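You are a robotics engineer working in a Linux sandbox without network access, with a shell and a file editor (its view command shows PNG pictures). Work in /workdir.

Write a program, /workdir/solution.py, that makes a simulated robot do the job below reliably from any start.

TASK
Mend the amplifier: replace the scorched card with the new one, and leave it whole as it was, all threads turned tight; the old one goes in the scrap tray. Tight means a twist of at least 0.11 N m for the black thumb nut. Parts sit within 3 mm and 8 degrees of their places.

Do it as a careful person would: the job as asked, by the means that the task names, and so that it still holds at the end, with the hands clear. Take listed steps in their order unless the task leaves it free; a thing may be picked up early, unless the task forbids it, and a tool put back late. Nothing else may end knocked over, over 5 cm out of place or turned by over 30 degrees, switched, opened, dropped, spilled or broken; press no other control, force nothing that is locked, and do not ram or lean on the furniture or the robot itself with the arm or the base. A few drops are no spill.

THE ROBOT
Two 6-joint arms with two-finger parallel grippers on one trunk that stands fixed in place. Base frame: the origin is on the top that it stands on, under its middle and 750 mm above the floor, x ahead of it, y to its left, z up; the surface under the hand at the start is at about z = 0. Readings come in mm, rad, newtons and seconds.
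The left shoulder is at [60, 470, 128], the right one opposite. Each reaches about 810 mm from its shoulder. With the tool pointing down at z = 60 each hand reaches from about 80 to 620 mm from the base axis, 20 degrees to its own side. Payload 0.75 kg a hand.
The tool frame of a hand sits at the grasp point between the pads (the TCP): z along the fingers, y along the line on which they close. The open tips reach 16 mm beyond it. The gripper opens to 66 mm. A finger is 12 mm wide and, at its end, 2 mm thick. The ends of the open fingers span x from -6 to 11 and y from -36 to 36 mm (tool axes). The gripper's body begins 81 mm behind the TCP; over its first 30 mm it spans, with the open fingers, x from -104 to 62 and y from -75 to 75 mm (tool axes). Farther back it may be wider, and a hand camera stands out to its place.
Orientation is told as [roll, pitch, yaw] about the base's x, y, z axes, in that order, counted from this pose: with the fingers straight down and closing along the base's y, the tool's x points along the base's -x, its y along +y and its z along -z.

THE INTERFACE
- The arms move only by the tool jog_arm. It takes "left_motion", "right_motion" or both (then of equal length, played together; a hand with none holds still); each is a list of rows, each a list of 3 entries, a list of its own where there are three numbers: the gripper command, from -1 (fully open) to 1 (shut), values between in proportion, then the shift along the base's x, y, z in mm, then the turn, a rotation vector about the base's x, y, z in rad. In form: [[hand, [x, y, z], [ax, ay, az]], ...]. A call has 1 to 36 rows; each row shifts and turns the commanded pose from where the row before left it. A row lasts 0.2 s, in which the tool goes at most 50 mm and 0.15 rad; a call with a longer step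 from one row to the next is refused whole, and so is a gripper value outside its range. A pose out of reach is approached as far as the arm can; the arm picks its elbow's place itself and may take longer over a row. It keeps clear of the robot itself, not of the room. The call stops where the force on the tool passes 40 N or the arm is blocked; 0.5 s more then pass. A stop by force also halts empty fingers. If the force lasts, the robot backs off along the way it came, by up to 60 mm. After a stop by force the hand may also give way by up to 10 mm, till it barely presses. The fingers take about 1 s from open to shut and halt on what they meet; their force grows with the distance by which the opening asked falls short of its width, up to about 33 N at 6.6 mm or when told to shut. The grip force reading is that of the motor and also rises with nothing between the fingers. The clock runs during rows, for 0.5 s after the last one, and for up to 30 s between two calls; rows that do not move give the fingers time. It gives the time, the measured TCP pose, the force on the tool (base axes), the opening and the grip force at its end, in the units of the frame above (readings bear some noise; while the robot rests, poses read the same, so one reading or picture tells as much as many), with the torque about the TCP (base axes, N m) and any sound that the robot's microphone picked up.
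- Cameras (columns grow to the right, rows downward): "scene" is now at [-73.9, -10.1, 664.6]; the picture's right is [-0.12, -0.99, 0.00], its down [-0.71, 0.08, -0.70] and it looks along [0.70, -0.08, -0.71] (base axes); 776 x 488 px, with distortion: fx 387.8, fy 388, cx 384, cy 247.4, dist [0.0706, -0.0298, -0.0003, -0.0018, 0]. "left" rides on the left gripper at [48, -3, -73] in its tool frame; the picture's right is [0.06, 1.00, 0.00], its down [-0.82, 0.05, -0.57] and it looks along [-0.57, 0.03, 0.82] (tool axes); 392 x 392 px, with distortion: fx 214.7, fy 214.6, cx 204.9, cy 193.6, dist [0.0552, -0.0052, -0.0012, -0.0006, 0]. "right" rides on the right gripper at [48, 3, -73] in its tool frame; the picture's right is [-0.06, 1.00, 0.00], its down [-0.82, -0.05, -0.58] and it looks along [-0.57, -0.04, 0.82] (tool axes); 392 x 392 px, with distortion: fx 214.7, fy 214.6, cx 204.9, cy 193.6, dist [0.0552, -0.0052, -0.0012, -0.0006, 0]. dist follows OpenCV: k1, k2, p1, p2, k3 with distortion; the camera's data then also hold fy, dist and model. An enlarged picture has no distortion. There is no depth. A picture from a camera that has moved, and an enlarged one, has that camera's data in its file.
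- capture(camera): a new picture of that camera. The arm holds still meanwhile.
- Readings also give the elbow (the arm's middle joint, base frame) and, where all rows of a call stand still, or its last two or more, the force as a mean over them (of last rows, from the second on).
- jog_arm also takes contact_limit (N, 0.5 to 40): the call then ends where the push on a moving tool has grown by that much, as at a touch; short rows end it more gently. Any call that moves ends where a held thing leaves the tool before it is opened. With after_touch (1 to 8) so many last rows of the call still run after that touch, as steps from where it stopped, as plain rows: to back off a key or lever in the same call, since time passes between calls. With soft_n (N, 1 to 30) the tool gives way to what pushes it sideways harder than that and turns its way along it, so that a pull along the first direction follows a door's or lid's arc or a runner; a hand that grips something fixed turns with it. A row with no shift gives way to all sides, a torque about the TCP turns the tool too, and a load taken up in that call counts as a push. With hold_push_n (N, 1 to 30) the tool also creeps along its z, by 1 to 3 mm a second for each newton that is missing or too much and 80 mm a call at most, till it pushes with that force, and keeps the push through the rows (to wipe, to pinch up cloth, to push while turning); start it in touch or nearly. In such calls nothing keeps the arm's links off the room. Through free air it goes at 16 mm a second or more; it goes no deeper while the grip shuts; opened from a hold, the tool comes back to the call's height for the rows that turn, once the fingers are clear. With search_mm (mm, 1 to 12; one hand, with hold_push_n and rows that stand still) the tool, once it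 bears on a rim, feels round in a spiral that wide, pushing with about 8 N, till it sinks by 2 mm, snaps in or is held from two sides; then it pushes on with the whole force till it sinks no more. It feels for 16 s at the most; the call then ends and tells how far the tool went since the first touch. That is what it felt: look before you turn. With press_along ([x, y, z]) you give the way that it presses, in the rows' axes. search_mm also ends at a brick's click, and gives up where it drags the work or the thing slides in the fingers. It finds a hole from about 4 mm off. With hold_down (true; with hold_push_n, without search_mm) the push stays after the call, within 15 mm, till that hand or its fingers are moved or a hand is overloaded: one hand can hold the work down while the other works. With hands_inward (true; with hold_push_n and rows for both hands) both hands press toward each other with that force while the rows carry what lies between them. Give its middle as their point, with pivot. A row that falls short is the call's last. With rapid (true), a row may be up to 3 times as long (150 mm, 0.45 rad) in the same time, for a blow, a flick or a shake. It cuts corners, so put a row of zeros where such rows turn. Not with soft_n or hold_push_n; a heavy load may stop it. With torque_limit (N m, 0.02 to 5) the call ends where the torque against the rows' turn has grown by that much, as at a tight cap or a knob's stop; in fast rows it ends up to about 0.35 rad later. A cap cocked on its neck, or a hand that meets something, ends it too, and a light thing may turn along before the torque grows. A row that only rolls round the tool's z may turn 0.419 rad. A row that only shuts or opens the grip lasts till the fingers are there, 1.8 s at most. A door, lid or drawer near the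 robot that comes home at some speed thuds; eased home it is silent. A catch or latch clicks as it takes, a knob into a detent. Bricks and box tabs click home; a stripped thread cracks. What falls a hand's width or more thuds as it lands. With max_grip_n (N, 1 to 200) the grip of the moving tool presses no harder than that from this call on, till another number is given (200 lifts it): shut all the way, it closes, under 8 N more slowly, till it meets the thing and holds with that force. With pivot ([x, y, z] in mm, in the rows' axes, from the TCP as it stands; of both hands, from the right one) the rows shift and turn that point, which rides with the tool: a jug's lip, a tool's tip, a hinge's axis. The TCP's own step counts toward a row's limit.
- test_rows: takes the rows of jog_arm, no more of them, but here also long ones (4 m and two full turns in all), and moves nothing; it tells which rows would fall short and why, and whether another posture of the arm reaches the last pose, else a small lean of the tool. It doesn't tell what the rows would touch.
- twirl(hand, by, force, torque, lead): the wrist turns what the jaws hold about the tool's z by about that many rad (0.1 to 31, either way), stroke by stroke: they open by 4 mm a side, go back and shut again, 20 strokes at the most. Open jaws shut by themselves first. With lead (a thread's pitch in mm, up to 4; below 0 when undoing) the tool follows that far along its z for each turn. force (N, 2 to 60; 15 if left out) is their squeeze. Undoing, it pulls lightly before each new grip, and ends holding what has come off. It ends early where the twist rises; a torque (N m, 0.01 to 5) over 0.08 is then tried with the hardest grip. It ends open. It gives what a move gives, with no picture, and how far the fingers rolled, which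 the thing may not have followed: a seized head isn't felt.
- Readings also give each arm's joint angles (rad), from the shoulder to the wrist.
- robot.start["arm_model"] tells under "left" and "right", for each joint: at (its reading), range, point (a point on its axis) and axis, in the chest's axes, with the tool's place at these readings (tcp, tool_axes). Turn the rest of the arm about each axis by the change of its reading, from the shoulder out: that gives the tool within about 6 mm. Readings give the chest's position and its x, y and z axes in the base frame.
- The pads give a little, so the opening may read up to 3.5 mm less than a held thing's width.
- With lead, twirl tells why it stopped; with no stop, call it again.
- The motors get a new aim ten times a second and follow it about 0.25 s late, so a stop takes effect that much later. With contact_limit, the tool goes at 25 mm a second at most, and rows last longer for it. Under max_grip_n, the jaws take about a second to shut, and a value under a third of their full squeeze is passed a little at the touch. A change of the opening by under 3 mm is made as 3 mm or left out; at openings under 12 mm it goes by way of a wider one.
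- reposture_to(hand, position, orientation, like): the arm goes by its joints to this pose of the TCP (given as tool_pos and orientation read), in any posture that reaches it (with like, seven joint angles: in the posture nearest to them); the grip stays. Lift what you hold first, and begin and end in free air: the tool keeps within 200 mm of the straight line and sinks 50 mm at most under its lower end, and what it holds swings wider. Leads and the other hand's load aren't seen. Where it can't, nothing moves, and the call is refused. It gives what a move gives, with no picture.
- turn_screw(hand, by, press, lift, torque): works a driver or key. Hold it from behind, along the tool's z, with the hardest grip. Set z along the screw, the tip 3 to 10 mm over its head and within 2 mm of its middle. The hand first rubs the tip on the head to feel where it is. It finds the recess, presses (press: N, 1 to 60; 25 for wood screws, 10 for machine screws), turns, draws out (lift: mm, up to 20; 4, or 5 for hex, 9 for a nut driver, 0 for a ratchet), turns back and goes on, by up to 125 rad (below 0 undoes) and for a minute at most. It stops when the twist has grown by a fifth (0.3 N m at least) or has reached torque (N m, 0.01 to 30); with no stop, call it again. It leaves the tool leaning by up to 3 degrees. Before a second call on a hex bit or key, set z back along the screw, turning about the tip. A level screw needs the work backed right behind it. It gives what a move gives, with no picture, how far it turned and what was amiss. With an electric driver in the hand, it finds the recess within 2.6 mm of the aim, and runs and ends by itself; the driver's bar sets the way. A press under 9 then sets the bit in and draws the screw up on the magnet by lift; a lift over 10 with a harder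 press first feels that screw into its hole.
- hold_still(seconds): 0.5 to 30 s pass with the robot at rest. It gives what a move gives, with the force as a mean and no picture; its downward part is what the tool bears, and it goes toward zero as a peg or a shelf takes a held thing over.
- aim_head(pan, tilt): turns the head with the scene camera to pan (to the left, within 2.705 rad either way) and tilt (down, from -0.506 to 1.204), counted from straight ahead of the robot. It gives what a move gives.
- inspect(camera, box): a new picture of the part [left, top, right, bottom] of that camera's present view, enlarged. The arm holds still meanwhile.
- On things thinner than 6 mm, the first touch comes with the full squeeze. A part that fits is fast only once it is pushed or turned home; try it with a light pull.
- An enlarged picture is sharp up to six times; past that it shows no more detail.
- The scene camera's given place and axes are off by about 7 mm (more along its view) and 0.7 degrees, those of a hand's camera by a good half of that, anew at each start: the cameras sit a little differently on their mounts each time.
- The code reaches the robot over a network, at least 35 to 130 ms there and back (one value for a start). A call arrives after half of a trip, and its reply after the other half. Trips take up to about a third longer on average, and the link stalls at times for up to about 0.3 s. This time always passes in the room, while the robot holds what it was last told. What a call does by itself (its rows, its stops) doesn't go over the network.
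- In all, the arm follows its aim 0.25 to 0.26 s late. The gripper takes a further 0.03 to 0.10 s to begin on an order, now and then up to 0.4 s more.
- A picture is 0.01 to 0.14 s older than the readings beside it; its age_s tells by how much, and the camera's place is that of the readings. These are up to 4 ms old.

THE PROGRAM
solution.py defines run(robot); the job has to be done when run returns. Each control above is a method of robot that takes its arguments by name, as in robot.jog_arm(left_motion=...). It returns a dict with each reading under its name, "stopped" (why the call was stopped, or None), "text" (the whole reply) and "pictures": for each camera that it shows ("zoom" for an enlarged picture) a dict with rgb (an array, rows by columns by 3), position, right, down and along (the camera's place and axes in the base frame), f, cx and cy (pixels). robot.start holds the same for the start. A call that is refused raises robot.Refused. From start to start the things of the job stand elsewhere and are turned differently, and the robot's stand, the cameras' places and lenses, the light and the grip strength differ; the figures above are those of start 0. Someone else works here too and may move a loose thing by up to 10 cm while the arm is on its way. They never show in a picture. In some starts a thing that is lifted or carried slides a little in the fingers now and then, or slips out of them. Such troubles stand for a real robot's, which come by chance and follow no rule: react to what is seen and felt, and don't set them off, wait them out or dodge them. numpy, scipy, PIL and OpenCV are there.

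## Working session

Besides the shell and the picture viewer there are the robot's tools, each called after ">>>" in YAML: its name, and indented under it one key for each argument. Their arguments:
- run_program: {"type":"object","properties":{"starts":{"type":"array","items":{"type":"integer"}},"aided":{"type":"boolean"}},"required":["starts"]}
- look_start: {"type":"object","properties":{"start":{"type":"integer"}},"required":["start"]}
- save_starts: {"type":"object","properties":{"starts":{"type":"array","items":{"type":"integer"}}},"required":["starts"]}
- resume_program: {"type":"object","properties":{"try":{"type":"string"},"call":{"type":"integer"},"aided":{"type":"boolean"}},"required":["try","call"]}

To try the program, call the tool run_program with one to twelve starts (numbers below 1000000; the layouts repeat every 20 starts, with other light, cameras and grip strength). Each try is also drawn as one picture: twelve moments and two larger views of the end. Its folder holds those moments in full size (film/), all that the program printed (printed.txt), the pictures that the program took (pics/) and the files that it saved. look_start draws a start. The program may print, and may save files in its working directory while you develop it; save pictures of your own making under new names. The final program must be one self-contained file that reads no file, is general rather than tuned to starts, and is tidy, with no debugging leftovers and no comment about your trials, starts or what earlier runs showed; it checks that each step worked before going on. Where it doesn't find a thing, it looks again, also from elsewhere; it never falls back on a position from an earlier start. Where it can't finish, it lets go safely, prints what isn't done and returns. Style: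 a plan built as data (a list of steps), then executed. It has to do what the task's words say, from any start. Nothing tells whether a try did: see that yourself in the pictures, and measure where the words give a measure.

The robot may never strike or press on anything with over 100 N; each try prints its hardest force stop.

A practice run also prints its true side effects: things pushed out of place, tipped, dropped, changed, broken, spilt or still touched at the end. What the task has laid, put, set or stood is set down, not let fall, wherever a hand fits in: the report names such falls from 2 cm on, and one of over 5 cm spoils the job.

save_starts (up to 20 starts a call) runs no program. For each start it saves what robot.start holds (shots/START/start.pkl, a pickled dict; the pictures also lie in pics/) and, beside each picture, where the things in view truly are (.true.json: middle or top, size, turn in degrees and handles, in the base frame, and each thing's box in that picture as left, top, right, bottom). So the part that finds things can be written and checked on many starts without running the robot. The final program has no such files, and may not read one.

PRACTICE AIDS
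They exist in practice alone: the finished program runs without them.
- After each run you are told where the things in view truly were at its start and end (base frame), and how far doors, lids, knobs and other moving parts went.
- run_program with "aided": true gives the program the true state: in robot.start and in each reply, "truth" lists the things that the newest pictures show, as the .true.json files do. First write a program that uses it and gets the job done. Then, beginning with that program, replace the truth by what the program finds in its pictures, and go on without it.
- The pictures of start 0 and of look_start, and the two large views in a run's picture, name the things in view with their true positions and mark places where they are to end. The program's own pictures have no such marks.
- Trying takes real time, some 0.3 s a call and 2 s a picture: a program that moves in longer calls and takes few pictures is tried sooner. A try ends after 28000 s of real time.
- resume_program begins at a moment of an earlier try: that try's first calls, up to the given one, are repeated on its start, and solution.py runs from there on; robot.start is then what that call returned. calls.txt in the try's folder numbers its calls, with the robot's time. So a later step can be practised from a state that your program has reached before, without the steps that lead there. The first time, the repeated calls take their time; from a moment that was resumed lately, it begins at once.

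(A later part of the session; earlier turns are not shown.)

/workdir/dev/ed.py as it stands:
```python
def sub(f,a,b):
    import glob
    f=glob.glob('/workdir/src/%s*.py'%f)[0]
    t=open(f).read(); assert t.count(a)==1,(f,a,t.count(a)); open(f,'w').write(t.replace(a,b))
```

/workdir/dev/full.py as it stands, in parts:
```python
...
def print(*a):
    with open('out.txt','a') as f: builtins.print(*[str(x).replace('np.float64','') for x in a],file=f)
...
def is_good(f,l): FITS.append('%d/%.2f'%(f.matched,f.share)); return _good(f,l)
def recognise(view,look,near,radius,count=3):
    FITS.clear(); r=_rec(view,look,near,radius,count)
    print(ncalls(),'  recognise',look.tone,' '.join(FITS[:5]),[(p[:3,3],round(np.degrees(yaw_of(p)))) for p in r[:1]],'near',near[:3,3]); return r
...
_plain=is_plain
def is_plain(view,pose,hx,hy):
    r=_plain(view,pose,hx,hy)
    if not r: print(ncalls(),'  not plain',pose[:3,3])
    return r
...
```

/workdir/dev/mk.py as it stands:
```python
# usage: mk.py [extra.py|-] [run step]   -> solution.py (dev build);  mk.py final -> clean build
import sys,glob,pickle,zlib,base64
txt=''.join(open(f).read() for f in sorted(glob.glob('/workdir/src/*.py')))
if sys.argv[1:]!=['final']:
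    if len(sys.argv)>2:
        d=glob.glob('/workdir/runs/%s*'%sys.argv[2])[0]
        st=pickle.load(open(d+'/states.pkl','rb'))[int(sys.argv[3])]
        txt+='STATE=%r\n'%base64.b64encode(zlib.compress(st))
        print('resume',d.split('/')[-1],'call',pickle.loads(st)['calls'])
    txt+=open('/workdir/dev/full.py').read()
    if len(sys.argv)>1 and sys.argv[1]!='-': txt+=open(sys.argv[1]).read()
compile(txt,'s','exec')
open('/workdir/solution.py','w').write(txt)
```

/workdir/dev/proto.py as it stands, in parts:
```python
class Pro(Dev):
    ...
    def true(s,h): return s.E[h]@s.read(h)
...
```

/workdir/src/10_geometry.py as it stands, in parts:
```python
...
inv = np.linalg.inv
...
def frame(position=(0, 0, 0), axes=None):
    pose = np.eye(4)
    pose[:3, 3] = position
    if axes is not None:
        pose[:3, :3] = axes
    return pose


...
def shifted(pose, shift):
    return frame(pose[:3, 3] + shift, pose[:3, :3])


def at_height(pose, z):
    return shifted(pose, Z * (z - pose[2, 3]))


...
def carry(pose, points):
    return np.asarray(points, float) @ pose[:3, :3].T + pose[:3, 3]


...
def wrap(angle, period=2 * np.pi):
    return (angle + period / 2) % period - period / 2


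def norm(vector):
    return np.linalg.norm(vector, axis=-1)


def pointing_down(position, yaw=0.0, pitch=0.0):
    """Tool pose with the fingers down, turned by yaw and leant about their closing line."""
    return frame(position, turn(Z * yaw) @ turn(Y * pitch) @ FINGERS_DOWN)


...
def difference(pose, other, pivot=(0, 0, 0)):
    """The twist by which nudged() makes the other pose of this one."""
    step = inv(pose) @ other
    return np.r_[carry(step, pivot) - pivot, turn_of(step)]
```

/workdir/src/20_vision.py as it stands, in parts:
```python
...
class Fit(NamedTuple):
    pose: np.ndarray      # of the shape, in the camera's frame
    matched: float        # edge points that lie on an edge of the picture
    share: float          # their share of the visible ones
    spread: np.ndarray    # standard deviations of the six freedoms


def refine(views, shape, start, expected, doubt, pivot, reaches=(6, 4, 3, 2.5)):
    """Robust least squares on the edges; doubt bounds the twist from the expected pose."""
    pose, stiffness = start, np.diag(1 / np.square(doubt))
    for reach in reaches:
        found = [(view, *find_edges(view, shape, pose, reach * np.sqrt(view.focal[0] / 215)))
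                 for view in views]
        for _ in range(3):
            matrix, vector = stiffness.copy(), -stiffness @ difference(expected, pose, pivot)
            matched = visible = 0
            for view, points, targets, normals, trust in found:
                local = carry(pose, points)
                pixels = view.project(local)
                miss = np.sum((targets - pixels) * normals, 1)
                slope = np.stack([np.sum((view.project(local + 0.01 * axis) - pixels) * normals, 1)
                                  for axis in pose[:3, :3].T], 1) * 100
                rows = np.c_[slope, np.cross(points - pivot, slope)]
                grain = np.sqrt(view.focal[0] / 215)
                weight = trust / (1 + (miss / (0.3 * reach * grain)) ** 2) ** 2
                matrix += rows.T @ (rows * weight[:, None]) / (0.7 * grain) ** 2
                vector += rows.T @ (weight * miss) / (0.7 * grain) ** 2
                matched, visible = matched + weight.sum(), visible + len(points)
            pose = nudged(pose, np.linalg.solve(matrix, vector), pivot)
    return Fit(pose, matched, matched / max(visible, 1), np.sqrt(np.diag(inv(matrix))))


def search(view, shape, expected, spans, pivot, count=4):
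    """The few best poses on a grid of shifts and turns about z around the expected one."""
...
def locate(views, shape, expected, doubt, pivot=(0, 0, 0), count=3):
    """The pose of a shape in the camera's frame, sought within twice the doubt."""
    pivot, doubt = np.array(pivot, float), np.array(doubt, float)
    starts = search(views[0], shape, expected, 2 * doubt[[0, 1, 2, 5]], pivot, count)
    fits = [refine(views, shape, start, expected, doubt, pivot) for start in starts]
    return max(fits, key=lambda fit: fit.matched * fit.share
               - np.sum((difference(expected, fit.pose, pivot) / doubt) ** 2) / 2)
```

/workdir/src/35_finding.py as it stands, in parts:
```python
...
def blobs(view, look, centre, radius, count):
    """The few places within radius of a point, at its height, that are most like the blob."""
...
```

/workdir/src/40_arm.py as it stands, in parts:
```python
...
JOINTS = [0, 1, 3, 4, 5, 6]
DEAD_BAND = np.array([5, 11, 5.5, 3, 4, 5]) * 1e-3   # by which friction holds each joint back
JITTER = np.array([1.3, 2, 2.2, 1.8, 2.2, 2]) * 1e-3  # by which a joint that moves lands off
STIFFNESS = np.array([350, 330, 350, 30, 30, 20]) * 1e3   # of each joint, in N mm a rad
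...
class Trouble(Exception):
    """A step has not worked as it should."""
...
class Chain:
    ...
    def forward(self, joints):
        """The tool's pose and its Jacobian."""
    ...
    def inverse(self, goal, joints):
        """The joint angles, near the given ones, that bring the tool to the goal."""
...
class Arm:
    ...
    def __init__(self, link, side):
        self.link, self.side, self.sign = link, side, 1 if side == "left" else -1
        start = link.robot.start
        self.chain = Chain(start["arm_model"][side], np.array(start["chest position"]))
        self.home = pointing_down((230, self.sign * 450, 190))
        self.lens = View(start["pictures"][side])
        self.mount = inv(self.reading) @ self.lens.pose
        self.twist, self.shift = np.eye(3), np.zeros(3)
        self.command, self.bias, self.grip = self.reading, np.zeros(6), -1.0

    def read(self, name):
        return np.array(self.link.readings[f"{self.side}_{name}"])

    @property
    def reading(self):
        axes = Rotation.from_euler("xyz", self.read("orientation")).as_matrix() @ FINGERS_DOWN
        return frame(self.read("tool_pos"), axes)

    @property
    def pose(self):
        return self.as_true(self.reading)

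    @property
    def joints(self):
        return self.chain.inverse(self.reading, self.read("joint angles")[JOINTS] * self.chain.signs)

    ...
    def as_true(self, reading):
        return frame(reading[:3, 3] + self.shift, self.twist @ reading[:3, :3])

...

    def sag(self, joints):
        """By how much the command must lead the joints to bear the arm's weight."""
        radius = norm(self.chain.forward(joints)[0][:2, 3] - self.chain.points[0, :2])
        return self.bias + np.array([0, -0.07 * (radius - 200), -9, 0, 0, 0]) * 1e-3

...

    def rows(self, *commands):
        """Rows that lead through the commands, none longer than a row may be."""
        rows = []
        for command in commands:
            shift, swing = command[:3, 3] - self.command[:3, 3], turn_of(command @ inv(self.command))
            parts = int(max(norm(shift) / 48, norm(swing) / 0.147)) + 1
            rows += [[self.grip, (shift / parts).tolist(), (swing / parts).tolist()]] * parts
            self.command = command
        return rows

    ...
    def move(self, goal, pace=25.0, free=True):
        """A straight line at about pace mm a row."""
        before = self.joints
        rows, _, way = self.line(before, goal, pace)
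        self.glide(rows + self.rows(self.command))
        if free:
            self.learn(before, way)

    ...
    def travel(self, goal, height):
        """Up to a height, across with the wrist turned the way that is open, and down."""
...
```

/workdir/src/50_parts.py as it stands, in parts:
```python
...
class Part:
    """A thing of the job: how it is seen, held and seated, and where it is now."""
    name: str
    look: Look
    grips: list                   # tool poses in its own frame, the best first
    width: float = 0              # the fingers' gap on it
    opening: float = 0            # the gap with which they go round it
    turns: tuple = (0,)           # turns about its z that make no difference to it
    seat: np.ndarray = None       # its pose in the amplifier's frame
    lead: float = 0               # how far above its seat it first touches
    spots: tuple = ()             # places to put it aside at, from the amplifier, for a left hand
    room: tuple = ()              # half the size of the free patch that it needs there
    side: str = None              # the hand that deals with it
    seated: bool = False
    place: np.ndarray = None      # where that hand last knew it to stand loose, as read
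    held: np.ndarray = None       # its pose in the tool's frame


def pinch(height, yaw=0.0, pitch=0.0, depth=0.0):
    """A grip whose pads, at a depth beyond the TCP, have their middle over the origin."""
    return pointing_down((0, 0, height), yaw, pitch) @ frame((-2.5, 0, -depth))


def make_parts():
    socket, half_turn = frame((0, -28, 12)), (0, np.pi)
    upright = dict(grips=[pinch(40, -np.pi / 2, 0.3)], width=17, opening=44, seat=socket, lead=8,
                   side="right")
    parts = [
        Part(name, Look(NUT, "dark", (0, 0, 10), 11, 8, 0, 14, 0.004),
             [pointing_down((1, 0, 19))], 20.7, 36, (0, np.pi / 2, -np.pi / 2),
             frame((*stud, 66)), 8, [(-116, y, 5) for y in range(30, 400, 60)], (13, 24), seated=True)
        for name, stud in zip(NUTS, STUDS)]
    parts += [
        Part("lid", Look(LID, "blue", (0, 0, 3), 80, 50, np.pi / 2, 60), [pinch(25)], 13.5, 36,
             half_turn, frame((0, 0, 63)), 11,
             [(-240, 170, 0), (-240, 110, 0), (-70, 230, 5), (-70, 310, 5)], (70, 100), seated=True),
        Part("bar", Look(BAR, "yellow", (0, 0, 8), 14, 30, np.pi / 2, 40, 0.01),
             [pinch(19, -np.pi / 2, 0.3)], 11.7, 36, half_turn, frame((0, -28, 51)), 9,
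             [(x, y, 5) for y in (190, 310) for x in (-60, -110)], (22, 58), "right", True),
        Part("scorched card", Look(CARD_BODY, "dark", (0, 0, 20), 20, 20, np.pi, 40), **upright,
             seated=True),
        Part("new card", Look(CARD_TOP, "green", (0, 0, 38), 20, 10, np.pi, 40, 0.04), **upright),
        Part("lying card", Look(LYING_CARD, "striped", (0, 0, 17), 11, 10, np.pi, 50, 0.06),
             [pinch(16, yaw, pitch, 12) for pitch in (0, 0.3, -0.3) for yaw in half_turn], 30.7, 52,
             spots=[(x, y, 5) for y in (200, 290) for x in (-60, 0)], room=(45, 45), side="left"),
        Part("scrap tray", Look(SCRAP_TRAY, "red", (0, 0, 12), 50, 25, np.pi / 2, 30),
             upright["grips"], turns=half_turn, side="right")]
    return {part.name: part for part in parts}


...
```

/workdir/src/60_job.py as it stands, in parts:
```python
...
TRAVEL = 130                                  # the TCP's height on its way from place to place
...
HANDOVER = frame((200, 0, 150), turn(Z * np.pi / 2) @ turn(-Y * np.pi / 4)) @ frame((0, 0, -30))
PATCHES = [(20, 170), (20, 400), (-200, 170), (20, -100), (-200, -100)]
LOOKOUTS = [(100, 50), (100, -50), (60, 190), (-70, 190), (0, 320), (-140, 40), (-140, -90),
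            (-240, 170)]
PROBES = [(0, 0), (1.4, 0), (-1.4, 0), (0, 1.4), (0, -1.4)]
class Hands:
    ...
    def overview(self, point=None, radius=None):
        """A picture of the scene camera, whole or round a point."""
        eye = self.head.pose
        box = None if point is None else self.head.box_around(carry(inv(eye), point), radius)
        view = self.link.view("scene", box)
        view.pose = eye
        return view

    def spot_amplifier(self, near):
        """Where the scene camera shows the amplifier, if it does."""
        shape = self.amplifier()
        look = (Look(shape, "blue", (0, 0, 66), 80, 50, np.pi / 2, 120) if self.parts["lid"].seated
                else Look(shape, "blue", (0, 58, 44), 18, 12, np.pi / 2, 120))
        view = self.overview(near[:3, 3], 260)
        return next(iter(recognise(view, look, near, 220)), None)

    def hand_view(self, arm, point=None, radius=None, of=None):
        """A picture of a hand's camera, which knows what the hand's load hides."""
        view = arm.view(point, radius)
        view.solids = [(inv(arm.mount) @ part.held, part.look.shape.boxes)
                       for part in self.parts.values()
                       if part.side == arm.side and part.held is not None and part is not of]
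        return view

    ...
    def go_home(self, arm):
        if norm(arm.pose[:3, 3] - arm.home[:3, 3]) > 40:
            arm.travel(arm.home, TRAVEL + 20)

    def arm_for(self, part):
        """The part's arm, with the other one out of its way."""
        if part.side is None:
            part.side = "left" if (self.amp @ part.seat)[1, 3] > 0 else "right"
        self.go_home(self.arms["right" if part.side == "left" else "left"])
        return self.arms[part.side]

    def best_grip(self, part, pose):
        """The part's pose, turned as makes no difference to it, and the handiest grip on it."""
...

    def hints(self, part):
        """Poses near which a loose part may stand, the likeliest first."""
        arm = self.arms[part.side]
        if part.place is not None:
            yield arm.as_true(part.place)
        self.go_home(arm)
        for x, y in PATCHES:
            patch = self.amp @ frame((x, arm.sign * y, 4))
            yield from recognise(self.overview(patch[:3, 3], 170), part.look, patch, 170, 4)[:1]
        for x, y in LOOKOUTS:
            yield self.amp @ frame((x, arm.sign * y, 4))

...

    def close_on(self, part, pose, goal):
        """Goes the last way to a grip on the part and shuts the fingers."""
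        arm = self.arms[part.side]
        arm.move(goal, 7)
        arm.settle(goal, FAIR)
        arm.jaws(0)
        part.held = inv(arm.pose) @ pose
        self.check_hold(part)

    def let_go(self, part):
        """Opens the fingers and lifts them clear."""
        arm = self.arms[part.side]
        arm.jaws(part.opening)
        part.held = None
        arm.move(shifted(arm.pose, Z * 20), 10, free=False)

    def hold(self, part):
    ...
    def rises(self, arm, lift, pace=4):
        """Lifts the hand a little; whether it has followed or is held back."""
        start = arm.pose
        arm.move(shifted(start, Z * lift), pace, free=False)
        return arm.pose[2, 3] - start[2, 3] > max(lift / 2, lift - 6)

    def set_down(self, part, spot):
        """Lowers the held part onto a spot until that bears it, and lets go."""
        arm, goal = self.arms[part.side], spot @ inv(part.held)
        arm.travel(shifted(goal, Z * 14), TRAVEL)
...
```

View /workdir/start0/pics/000_scene.png

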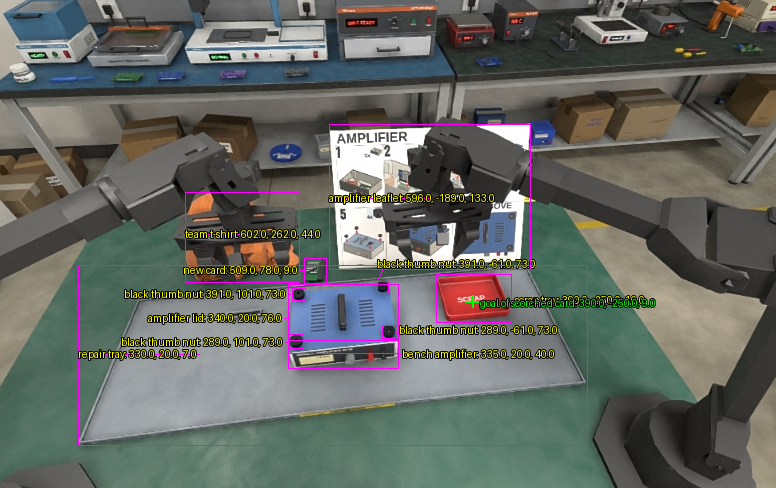

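```bash
cd /workdir && cat > tmp/e.py <<'EOF'
exec(open('/workdir/dev/ed.py').read())
sub('40','''DEAD_BAND = np.array([5, 11, 5.5, 3, 4, 5]) * 1e-3   # by which friction holds each joint back
''','''WEIGHT = np.array([[0, -15.3, -9.4, 2, 0.6, 0], [0, -5.2, 0, 0, 0, 0]]) * 1e-3
FRICTION = np.array([[4.7, 10.9, 6.5, 2.7, 3, 4.7], [0, 2.7, 0, 0, 0, 0]]) * 1e-3
''')
sub('40','''        self.command, self.bias, self.grip = self.reading, np.zeros(6), -1.0
''','''        self.command, self.grip = self.reading, -1.0
        self.weight, self.friction = WEIGHT.copy(), FRICTION.copy()
''')
t=open('/workdir/src/40_arm.py').read()
a=t.index('    def sag(self, joints):'); b=t.index('    def rows(self, *commands):')
t=t[:a]+'''    def lag(self, joints):
        """By how much the arm's weight, and by how much friction, holds each joint back."""
        radius = norm(self.chain.forward(joints)[0][:2, 3] - self.chain.points[0, :2])
        terms = np.array([1, (radius - 400) / 100])
        return terms @ self.weight, np.maximum(terms @ self.friction, 0.001)

    def order(self, joints, way=0):
        """The command that holds the joints there, or brings them there moving that way."""
        sag, band = self.lag(joints)
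        return self.chain.forward(joints + sag + way * band)[0]

    def learn(self, before, way):
        """Adapts the lag to how the joints have followed a move through free air."""
        joints = self.joints
        sag, band = self.lag(joints)
        strain = self.chain.inverse(self.command, joints) - joints - sag
        moved = way * (joints - before) > 0.0015
        way = np.where(moved, way, np.sign(strain))
        excess = np.clip(strain - way * band, -0.008, 0.008) * (moved | (abs(strain) > band))
        self.weight[0] += 0.35 * excess
        self.friction[0] += 0.25 * excess * way

'''+t[b:]
open('/workdir/src/40_arm.py','w').write(t)

t=open('/workdir/src/35_finding.py').read()
a=t.index('def recognise('); b=t.index('def is_plain(')
t=t[:a]+'''def recognise(view, look, near, radius, count=3, up=2.5):
    """Poses of the thing within radius of a pose at which it might stand, the likeliest first."""
    blob, doubt, fits = np.array(look.blob, float), (5, 5, up, look.tilt, look.tilt, 0.1), []
    for place in blobs(view, look, carry(near, blob), radius, count):
        expected = inv(view.pose) @ shifted(near, place - carry(near, blob))
        starts = search(view, look.shape, expected, (look.play, look.play, 0, look.swing), blob, 3)
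        fits.append(max((refine([view], look.shape, start, start, doubt, blob) for start in starts),
                        key=lambda fit: fit.score))
    fits.sort(key=lambda fit: -fit.score)
    return [view.pose @ fit.pose for fit in fits if is_good(fit, look)]


'''+t[b:]
open('/workdir/src/35_finding.py','w').write(t)
sub('20','''    spread: np.ndarray    # standard deviations of the six freedoms
''','''
    @property
    def score(self):
        return self.matched * self.share
''')
sub('20','''    return Fit(pose, matched, matched / max(visible, 1), np.sqrt(np.diag(inv(matrix))))''','''    return Fit(pose, matched, matched / max(visible, 1))''')
sub('20','''    return max(fits, key=lambda fit: fit.matched * fit.share
               - np.sum(''','''    return max(fits, key=lambda fit: fit.score
               - np.sum(''')
sub('50','''50, 25, np.pi / 2, 30),''','''50, 25, 0.6, 30),''')
sub('60','''PATCHES = [(20, 170), (20, 400), (-200, 170), (20, -100), (-200, -100)]
LOOKOUTS = [(100, 50), (100, -50), (60, 190), (-70, 190), (0, 320), (-140, 40), (-140, -90),
            (-240, 170)]''','''PATCHES = [(20, 190), (190, 60), (20, 400), (-200, 170), (20, -100), (-200, -100), (190, 300)]
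LOOKOUTS = [(130, 50), (130, -70), (80, 200), (-70, 190), (0, 340), (-140, 40), (-140, -90),
            (-240, 170)]''')
sub('60','''recognise(view, look, near, 220)), None)''','''recognise(view, look, near, 220, up=8)), None)''')
t=open('/workdir/src/60_job.py').read()
a=t.index('    def hints(self, part):'); b=t.index('    def close_on(')
t=t[:a]+'''    def loose(self, part, view, near, radius):
        """The poses outside the amplifier at which a picture shows the part."""
        return [pose for pose in recognise(view, part.look, near, radius, 4)
                if np.any(abs((inv(self.amp) @ pose)[:2, 3]) > (70, 100))]

    def hints(self, part):
        """Poses near which a loose part may stand, the likeliest first."""
        arm = self.arms[part.side]
        if part.place is not None:
            yield arm.as_true(part.place)
        for x, y in PATCHES:
            self.go_home(arm)
            patch = self.amp @ frame((x, arm.sign * y, 4))
            yield from self.loose(part, self.overview(patch[:3, 3], 170), patch, 170)[:1]
        for x, y in LOOKOUTS:
            patch = self.amp @ frame((x, arm.sign * y, 4))
            arm.travel(pointing_down(patch[:3, 3] + (-10, 0, TRAVEL + 30)), TRAVEL + 30)
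            yield from self.loose(part, self.hand_view(arm), patch, 130)[:1]

    def find(self, part):
        """Brings the part's hand over it, wherever it stands loose, and returns its pose."""
        arm = self.arm_for(part)
        for pose in self.hints(part):
            for _ in range(3):
                hint, grip = self.best_grip(part, pose)
                arm.travel(at_height(hint @ grip, TRAVEL), TRAVEL)
                view = self.hand_view(arm, carry(hint, part.look.blob), 110)
                poses = self.loose(part, view, hint, 110)
                if not poses:
                    break
                pose = min(poses, key=lambda found: norm(found[:2, 3] - hint[:2, 3]) // 20)
                miss = difference(hint, pose)
                if norm(miss[:2]) < 25 and abs(wrap(miss[5], part.period)) < 0.4:
                    return pose
        raise Trouble(f"the {part.name} is nowhere to be seen")

'''+t[b:]
open('/workdir/src/60_job.py','w').write(t)
sub('50','''    held: np.ndarray = None       # its pose in the tool's frame
''','''    held: np.ndarray = None       # its pose in the tool's frame

    @property
    def period(self):
        """The least turn about its z that makes no difference to it."""
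        return self.turns[1] if self.turns[1:] else 2 * np.pi
''')
sub('60','''        start = arm.pose
        arm.move(shifted(start, Z * lift), pace, free=False)
        return arm.pose[2, 3] - start[2, 3] > max(lift / 2, lift - 6)
''','''        start = arm.pose
        for extra in (0, 2):
            arm.move(shifted(start, Z * (lift + extra)), pace, free=False)
            if arm.pose[2, 3] - start[2, 3] > max(lift / 2, lift - 6):
                return True
        return False
''')
sub('60','''        arm.move(shifted(arm.pose, Z * 20), 10, free=False)
''','''        arm.move(shifted(arm.pose, Z * 20), 10)
''')
EOF
python3 tmp/e.py && sed -i 's/^def recognise(view,look,near,radius,count=3):/def recognise(view,look,near,radius,count=3,up=2.5):/; s/r=_rec(view,look,near,radius,count)/r=_rec(view,look,near,radius,count,up)/' dev/full.py && grep -n "spread\|\.bias\|DEAD_BAND\|strain()" src/*.py dev/full.py dev/dbg.py; python3 dev/mk.py && python3 - <<'EOF'
import json,glob
for s in range(20):
    f=sorted(glob.glob('/workdir/shots/%d/**/*.true.json'%s,recursive=True))
    T={}
    for g in f:
        d=json.load(open(g)); d=d if isinstance(d,list) else d.get('things',d)
        for t in d:
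            T[t['name']]=t
    c=T.get('new card'); l=T.get('amplifier lid')
    print(s, l and l.get('centre',l.get('middle')), c and (c.get('centre',c.get('middle')),c.get('yaw')))
EOF
```

```text
0 [340.0, 20.0, 76.0] ([509.0, 78.0, 9.0], 171.0)
1 [340.0, 70.0, 76.0] ([322.0, 261.0, 14.0], 135.0)
2 [340.0, 70.0, 76.0] ([274.0, 253.0, 14.0], 77.0)
3 [340.0, 20.0, 76.0] ([430.0, 255.0, 14.0], 4.0)
4 [340.0, 20.0, 76.0] ([289.0, 178.0, 14.0], -92.0)
5 [340.0, 20.0, 76.0] ([315.0, 237.0, 14.0], -171.0)
6 [340.0, 20.0, 76.0] ([295.0, 247.0, 14.0], 7.0)
7 [340.0, 20.0, 76.0] ([316.0, 237.0, 14.0], 73.0)
8 [340.0, 20.0, 76.0] ([326.0, 193.0, 14.0], -23.0)
9 [340.0, -30.0, 76.0] ([342.0, 197.0, 14.0], -153.0)
10 [340.0, 20.0, 76.0] ([334.0, 240.0, 14.0], 132.0)
11 [340.0, 20.0, 76.0] ([308.0, 249.0, 14.0], -151.0)
12 [340.0, 20.0, 76.0] ([398.0, 153.0, 14.0], 157.0)
13 [340.0, 20.0, 76.0] ([291.0, 188.0, 14.0], -36.0)
14 [340.0, 70.0, 76.0] ([310.0, 304.0, 14.0], 46.0)
15 [340.0, 20.0, 76.0] ([436.0, 83.0, 14.0], 107.0)
16 [340.0, 20.0, 76.0] ([376.0, 220.0, 15.0], -79.0)
17 [340.0, 20.0, 76.0] ([314.0, 251.0, 14.0], -3.0)
18 [340.0, 20.0, 76.0] ([362.0, 238.0, 14.0], 152.0)
19 [340.0, 20.0, 76.0] ([265.0, 188.0, 14.0], 169.0)
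```

>>> run_program:
  starts: [5,0,9,1,15,16]
  aided: true

```text
start 5: the program ran to its end; ended at 315 s after 143 calls; force stops 0; side effects: none; picture: runs/019_start5/film.png
truly, at the start (base frame, mm): amplifier lid middle [340.0, 20.0, 76.0], turned -90.0 degrees; new card middle [315.0, 237.0, 14.0], turned -171.0 degrees; black thumb nut middle [289.0, 101.0, 73.0], turned -90.0 degrees; black thumb nut middle [391.0, 101.0, 73.0], turned -90.0 degrees; black thumb nut middle [289.0, -61.0, 73.0], turned -90.0 degrees; black thumb nut middle [391.0, -61.0, 73.0], turned -90.0 degrees; scrap top [390.0, -250.0, 9.0], turned -90.0 degrees; bench amplifier middle [335.0, 20.0, 40.0], turned -90.0 degrees; scrap tray middle [390.0, -250.0, 16.0], turned -90.0 degrees; repair tray middle [330.0, 20.0, 7.0], turned -90.0 degrees; amplifier leaflet middle [597.0, -117.0, 133.0], turned -86.0 degrees; team t-shirt middle [602.0, 262.0, 44.0], its own corners (two of the hem, then the upper outer ends) [[509.0, 255.0, 3.0], [612.0, 281.0, 2.0], [521.0, 138.0, 12.0], [534.0, 322.0, 1.0]], the middle of its top edge [711.0, 231.0, 4.0], 12% lying open
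truly, at the end (base frame, mm): amplifier lid middle [339.0, 20.0, 76.0], turned -90.0 degrees; new card middle [315.0, 237.0, 14.0], turned -171.0 degrees; black thumb nut middle [224.0, 50.0, 12.0], turned -24.0 degrees; black thumb nut middle [226.0, 110.0, 12.0], turned -32.0 degrees; black thumb nut middle [223.0, -9.0, 12.0], turned -161.0 degrees; black thumb nut middle [391.0, -61.0, 73.0], turned -90.0 degrees; scrap top [390.0, -250.0, 9.0], turned -90.0 degrees; scrap tray middle [390.0, -250.0, 16.0], turned -90.0 degrees; team t-shirt middle [602.0, 262.0, 44.0], its own corners (two of the hem, then the upper outer ends) [[509.0, 255.0, 3.0], [612.0, 281.0, 2.0], [521.0, 138.0, 12.0], [534.0, 322.0, 1.0]], the middle of its top edge [711.0, 231.0, 4.0], 12% lying open
GAVE UP at put the front right nut aside

start 0: the program ran to its end; ended at 167 s after 96 calls; force stops 0; side effects: none; picture: runs/019_start0/film.png
truly, at the start (base frame, mm): amplifier lid middle [340.0, 20.0, 76.0], turned -90.0 degrees; new card middle [509.0, 78.0, 9.0], turned 171.0 degrees; black thumb nut middle [289.0, 101.0, 73.0], turned -90.0 degrees; black thumb nut middle [391.0, 101.0, 73.0], turned -90.0 degrees; black thumb nut middle [289.0, -61.0, 73.0], turned -90.0 degrees; black thumb nut middle [391.0, -61.0, 73.0], turned -90.0 degrees; scrap top [390.0, -250.0, 9.0], turned -90.0 degrees; bench amplifier middle [335.0, 20.0, 40.0], turned -90.0 degrees; repair tray middle [330.0, 20.0, 7.0], turned -90.0 degrees; scrap tray middle [390.0, -250.0, 16.0], turned -90.0 degrees; amplifier leaflet middle [596.0, -189.0, 133.0], turned -93.0 degrees; team t-shirt middle [602.0, 262.0, 44.0], its own corners (two of the hem, then the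 upper outer ends) [[509.0, 255.0, 3.0], [612.0, 281.0, 2.0], [521.0, 138.0, 12.0], [534.0, 322.0, 1.0]], the middle of its top edge [711.0, 231.0, 4.0], 12% lying open
truly, at the end (base frame, mm): amplifier lid middle [340.0, 20.0, 76.0], turned -90.0 degrees; new card middle [509.0, 78.0, 9.0], turned 171.0 degrees; black thumb nut middle [223.0, 50.0, 12.0], turned -42.0 degrees; black thumb nut middle [391.0, 101.0, 73.0], turned -90.0 degrees; black thumb nut middle [289.0, -61.0, 73.0], turned -90.0 degrees; black thumb nut middle [391.0, -61.0, 73.0], turned -90.0 degrees; scrap top [390.0, -250.0, 9.0], turned -90.0 degrees; scrap tray middle [390.0, -250.0, 16.0], turned -90.0 degrees
GAVE UP at put the front left nut aside

start 9: the program ran to its end; ended at 177 s after 101 calls; force stops 0; side effects: none; picture: runs/019_start9/film.png
truly, at the start (base frame, mm): amplifier lid middle [340.0, -30.0, 76.0], turned -90.0 degrees; new card middle [342.0, 197.0, 14.0], turned -153.0 degrees; black thumb nut middle [289.0, 51.0, 73.0], turned -90.0 degrees; black thumb nut middle [391.0, 51.0, 73.0], turned -90.0 degrees; black thumb nut middle [289.0, -111.0, 73.0], turned -90.0 degrees; black thumb nut middle [391.0, -111.0, 73.0], turned -90.0 degrees; scrap top [390.0, -300.0, 9.0], turned -90.0 degrees; bench amplifier middle [334.0, -30.0, 40.0], turned -90.0 degrees; scrap tray middle [390.0, -300.0, 16.0], turned -90.0 degrees; repair tray middle [330.0, -30.0, 7.0], turned -90.0 degrees; amplifier leaflet middle [616.0, -171.0, 133.0], turned -90.0 degrees; team t-shirt middle [602.0, 212.0, 44.0], its own corners (two of the hem, then the upper outer ends) [[509.0, 205.0, 3.0], [612.0, 231.0, 2.0], [521.0, 88.0, 12.0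], [534.0, 272.0, 1.0]], the middle of its top edge [711.0, 181.0, 4.0], 12% lying open
truly, at the end (base frame, mm): amplifier lid middle [340.0, -30.0, 76.0], turned -90.0 degrees; new card middle [342.0, 197.0, 14.0], turned -153.0 degrees; black thumb nut middle [224.0, 1.0, 12.0], turned -39.0 degrees; black thumb nut middle [391.0, 51.0, 73.0], turned -90.0 degrees; black thumb nut middle [288.0, -110.0, 73.0], turned -90.0 degrees; black thumb nut middle [390.0, -111.0, 73.0], turned -90.0 degrees; scrap top [390.0, -300.0, 9.0], turned -90.0 degrees; scrap tray middle [390.0, -300.0, 16.0], turned -90.0 degrees
GAVE UP at put the front left nut aside

start 1: the program ran to its end; ended at 751 s after 464 calls; force stops 0; side effects: none; picture: runs/019_start1/film.png
truly, at the start (base frame, mm): amplifier lid middle [340.0, 70.0, 76.0], turned -90.0 degrees; new card middle [322.0, 261.0, 14.0], turned 135.0 degrees; black thumb nut middle [289.0, 151.0, 73.0], turned -90.0 degrees; black thumb nut middle [391.0, 151.0, 73.0], turned -90.0 degrees; black thumb nut middle [289.0, -11.0, 73.0], turned -90.0 degrees; black thumb nut middle [391.0, -11.0, 73.0], turned -90.0 degrees; scrap top [390.0, -200.0, 9.0], turned -90.0 degrees; bench amplifier middle [335.0, 70.0, 40.0], turned -90.0 degrees; repair tray middle [330.0, 70.0, 7.0], turned -90.0 degrees; scrap tray middle [390.0, -200.0, 16.0], turned -90.0 degrees; amplifier leaflet middle [604.0, -194.0, 133.0], turned -90.0 degrees; team t-shirt middle [602.0, 312.0, 44.0], its own corners (two of the hem, then the upper outer ends) [[509.0, 305.0, 3.0], [612.0, 331.0, 2.0], [521.0, 188.0, 12.0], [534.0, 372.0, 1.0]], the middle of its top edge [711.0, 281.0, 4.0], 12% lying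 open
truly, at the end (base frame, mm): yellow retainer bar middle [341.0, 46.0, 57.0], turned -90.0 degrees; amplifier lid middle [101.0, 239.0, 13.0], turned -91.0 degrees; new card middle [341.0, 45.0, 31.0], turned -89.0 degrees; black thumb nut middle [225.0, 100.0, 12.0], turned -27.0 degrees; black thumb nut middle [225.0, 158.0, 12.0], turned -37.0 degrees; black thumb nut middle [221.0, 39.0, 12.0], turned -152.0 degrees; black thumb nut middle [221.0, -20.0, 12.0], turned -163.0 degrees; scorched card middle [416.0, -195.0, 18.0], turned -94.0 degrees; scrap top [391.0, -200.0, 9.0], turned -90.0 degrees; scrap tray middle [391.0, -200.0, 16.0], turned -90.0 degrees; bench amplifier middle [336.0, 73.0, 40.0], turned -90.0 degrees; team t-shirt middle [602.0, 312.0, 44.0], its own corners (two of the hem, then the upper outer ends) [[509.0, 305.0, 3.0], [612.0, 331.0, 2.0], [521.0, 188.0, 12.0], [534.0, 372.0, 1.0]], the middle of its top edge [711.0, 281.0, 4.0], 12% lying open; repair tray middle [330.0, 70.0, 7.0], turned -90.0 degrees
GAVE UP at put the lid on

start 15: the program ran to its end; ended at 299 s after 150 calls; force stops 0; side effects: none; picture: runs/019_start15/film.png
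truly, at the start (base frame, mm): amplifier lid middle [340.0, 20.0, 76.0], turned -90.0 degrees; new card middle [436.0, 83.0, 14.0], turned 107.0 degrees; black thumb nut middle [289.0, 101.0, 73.0], turned -90.0 degrees; black thumb nut middle [391.0, 101.0, 73.0], turned -90.0 degrees; black thumb nut middle [289.0, -61.0, 73.0], turned -90.0 degrees; black thumb nut middle [391.0, -61.0, 73.0], turned -90.0 degrees; scrap top [390.0, -250.0, 9.0], turned -90.0 degrees; bench amplifier middle [335.0, 20.0, 40.0], turned -90.0 degrees; repair tray middle [330.0, 20.0, 7.0], turned -90.0 degrees; scrap tray middle [390.0, -250.0, 16.0], turned -90.0 degrees; amplifier leaflet middle [602.0, -135.0, 133.0], turned -92.0 degrees; team t-shirt middle [602.0, 262.0, 44.0], its own corners (two of the hem, then the upper outer ends) [[509.0, 255.0, 3.0], [612.0, 281.0, 2.0], [521.0, 138.0, 12.0], [534.0, 322.0, 1.0]], the middle of its top edge [711.0, 231.0, 4.0], 12% lying open
truly, at the end (base frame, mm): amplifier lid middle [339.0, 17.0, 76.0], turned -86.0 degrees; new card middle [436.0, 83.0, 14.0], turned 107.0 degrees; black thumb nut middle [224.0, 49.0, 12.0], turned -23.0 degrees; black thumb nut middle [225.0, 111.0, 12.0], turned -28.0 degrees; black thumb nut middle [294.0, -68.0, 73.0], turned 156.0 degrees; black thumb nut middle [396.0, -61.0, 73.0], turned -86.0 degrees; scrap top [390.0, -250.0, 9.0], turned -90.0 degrees; scrap tray middle [390.0, -250.0, 16.0], turned -90.0 degrees; team t-shirt middle [602.0, 262.0, 44.0], its own corners (two of the hem, then the upper outer ends) [[509.0, 255.0, 3.0], [612.0, 281.0, 2.0], [521.0, 138.0, 12.0], [534.0, 322.0, 1.0]], the middle of its top edge [711.0, 231.0, 4.0], 12% lying open
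GAVE UP at undo the front right nut

start 16: the program ran to its end; ended at 239 s after 124 calls; force stops 0; side effects: none; picture: runs/019_start16/film.png
truly, at the start (base frame, mm): amplifier lid middle [340.0, 20.0, 76.0], turned -90.0 degrees; new card middle [376.0, 220.0, 15.0], turned -79.0 degrees; black thumb nut middle [289.0, 101.0, 73.0], turned -90.0 degrees; black thumb nut middle [391.0, 101.0, 73.0], turned -90.0 degrees; black thumb nut middle [289.0, -61.0, 73.0], turned -90.0 degrees; black thumb nut middle [391.0, -61.0, 73.0], turned -90.0 degrees; scrap top [390.0, -250.0, 9.0], turned -90.0 degrees; bench amplifier middle [335.0, 20.0, 40.0], turned -90.0 degrees; repair tray middle [330.0, 20.0, 7.0], turned -90.0 degrees; scrap tray middle [390.0, -250.0, 16.0], turned -90.0 degrees; amplifier leaflet middle [589.0, -139.0, 133.0], turned -92.0 degrees; team t-shirt middle [602.0, 262.0, 44.0], its own corners (two of the hem, then the upper outer ends) [[509.0, 255.0, 3.0], [612.0, 281.0, 2.0], [521.0, 138.0, 12.0], [534.0, 322.0, 1.0]], the middle of its top edge [711.0, 231.0, 4.0], 12% lying open
truly, at the end (base frame, mm): amplifier lid middle [340.0, 20.0, 76.0], turned -90.0 degrees; new card middle [376.0, 220.0, 15.0], turned -79.0 degrees; black thumb nut middle [223.0, 49.0, 12.0], turned -33.0 degrees; black thumb nut middle [223.0, 107.0, 12.0], turned -36.0 degrees; black thumb nut middle [289.0, -61.0, 73.0], turned -90.0 degrees; black thumb nut middle [391.0, -61.0, 73.0], turned -90.0 degrees; scrap top [390.0, -250.0, 9.0], turned -90.0 degrees; scrap tray middle [390.0, -250.0, 16.0], turned -90.0 degrees
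GAVE UP at put the rear left nut aside
```

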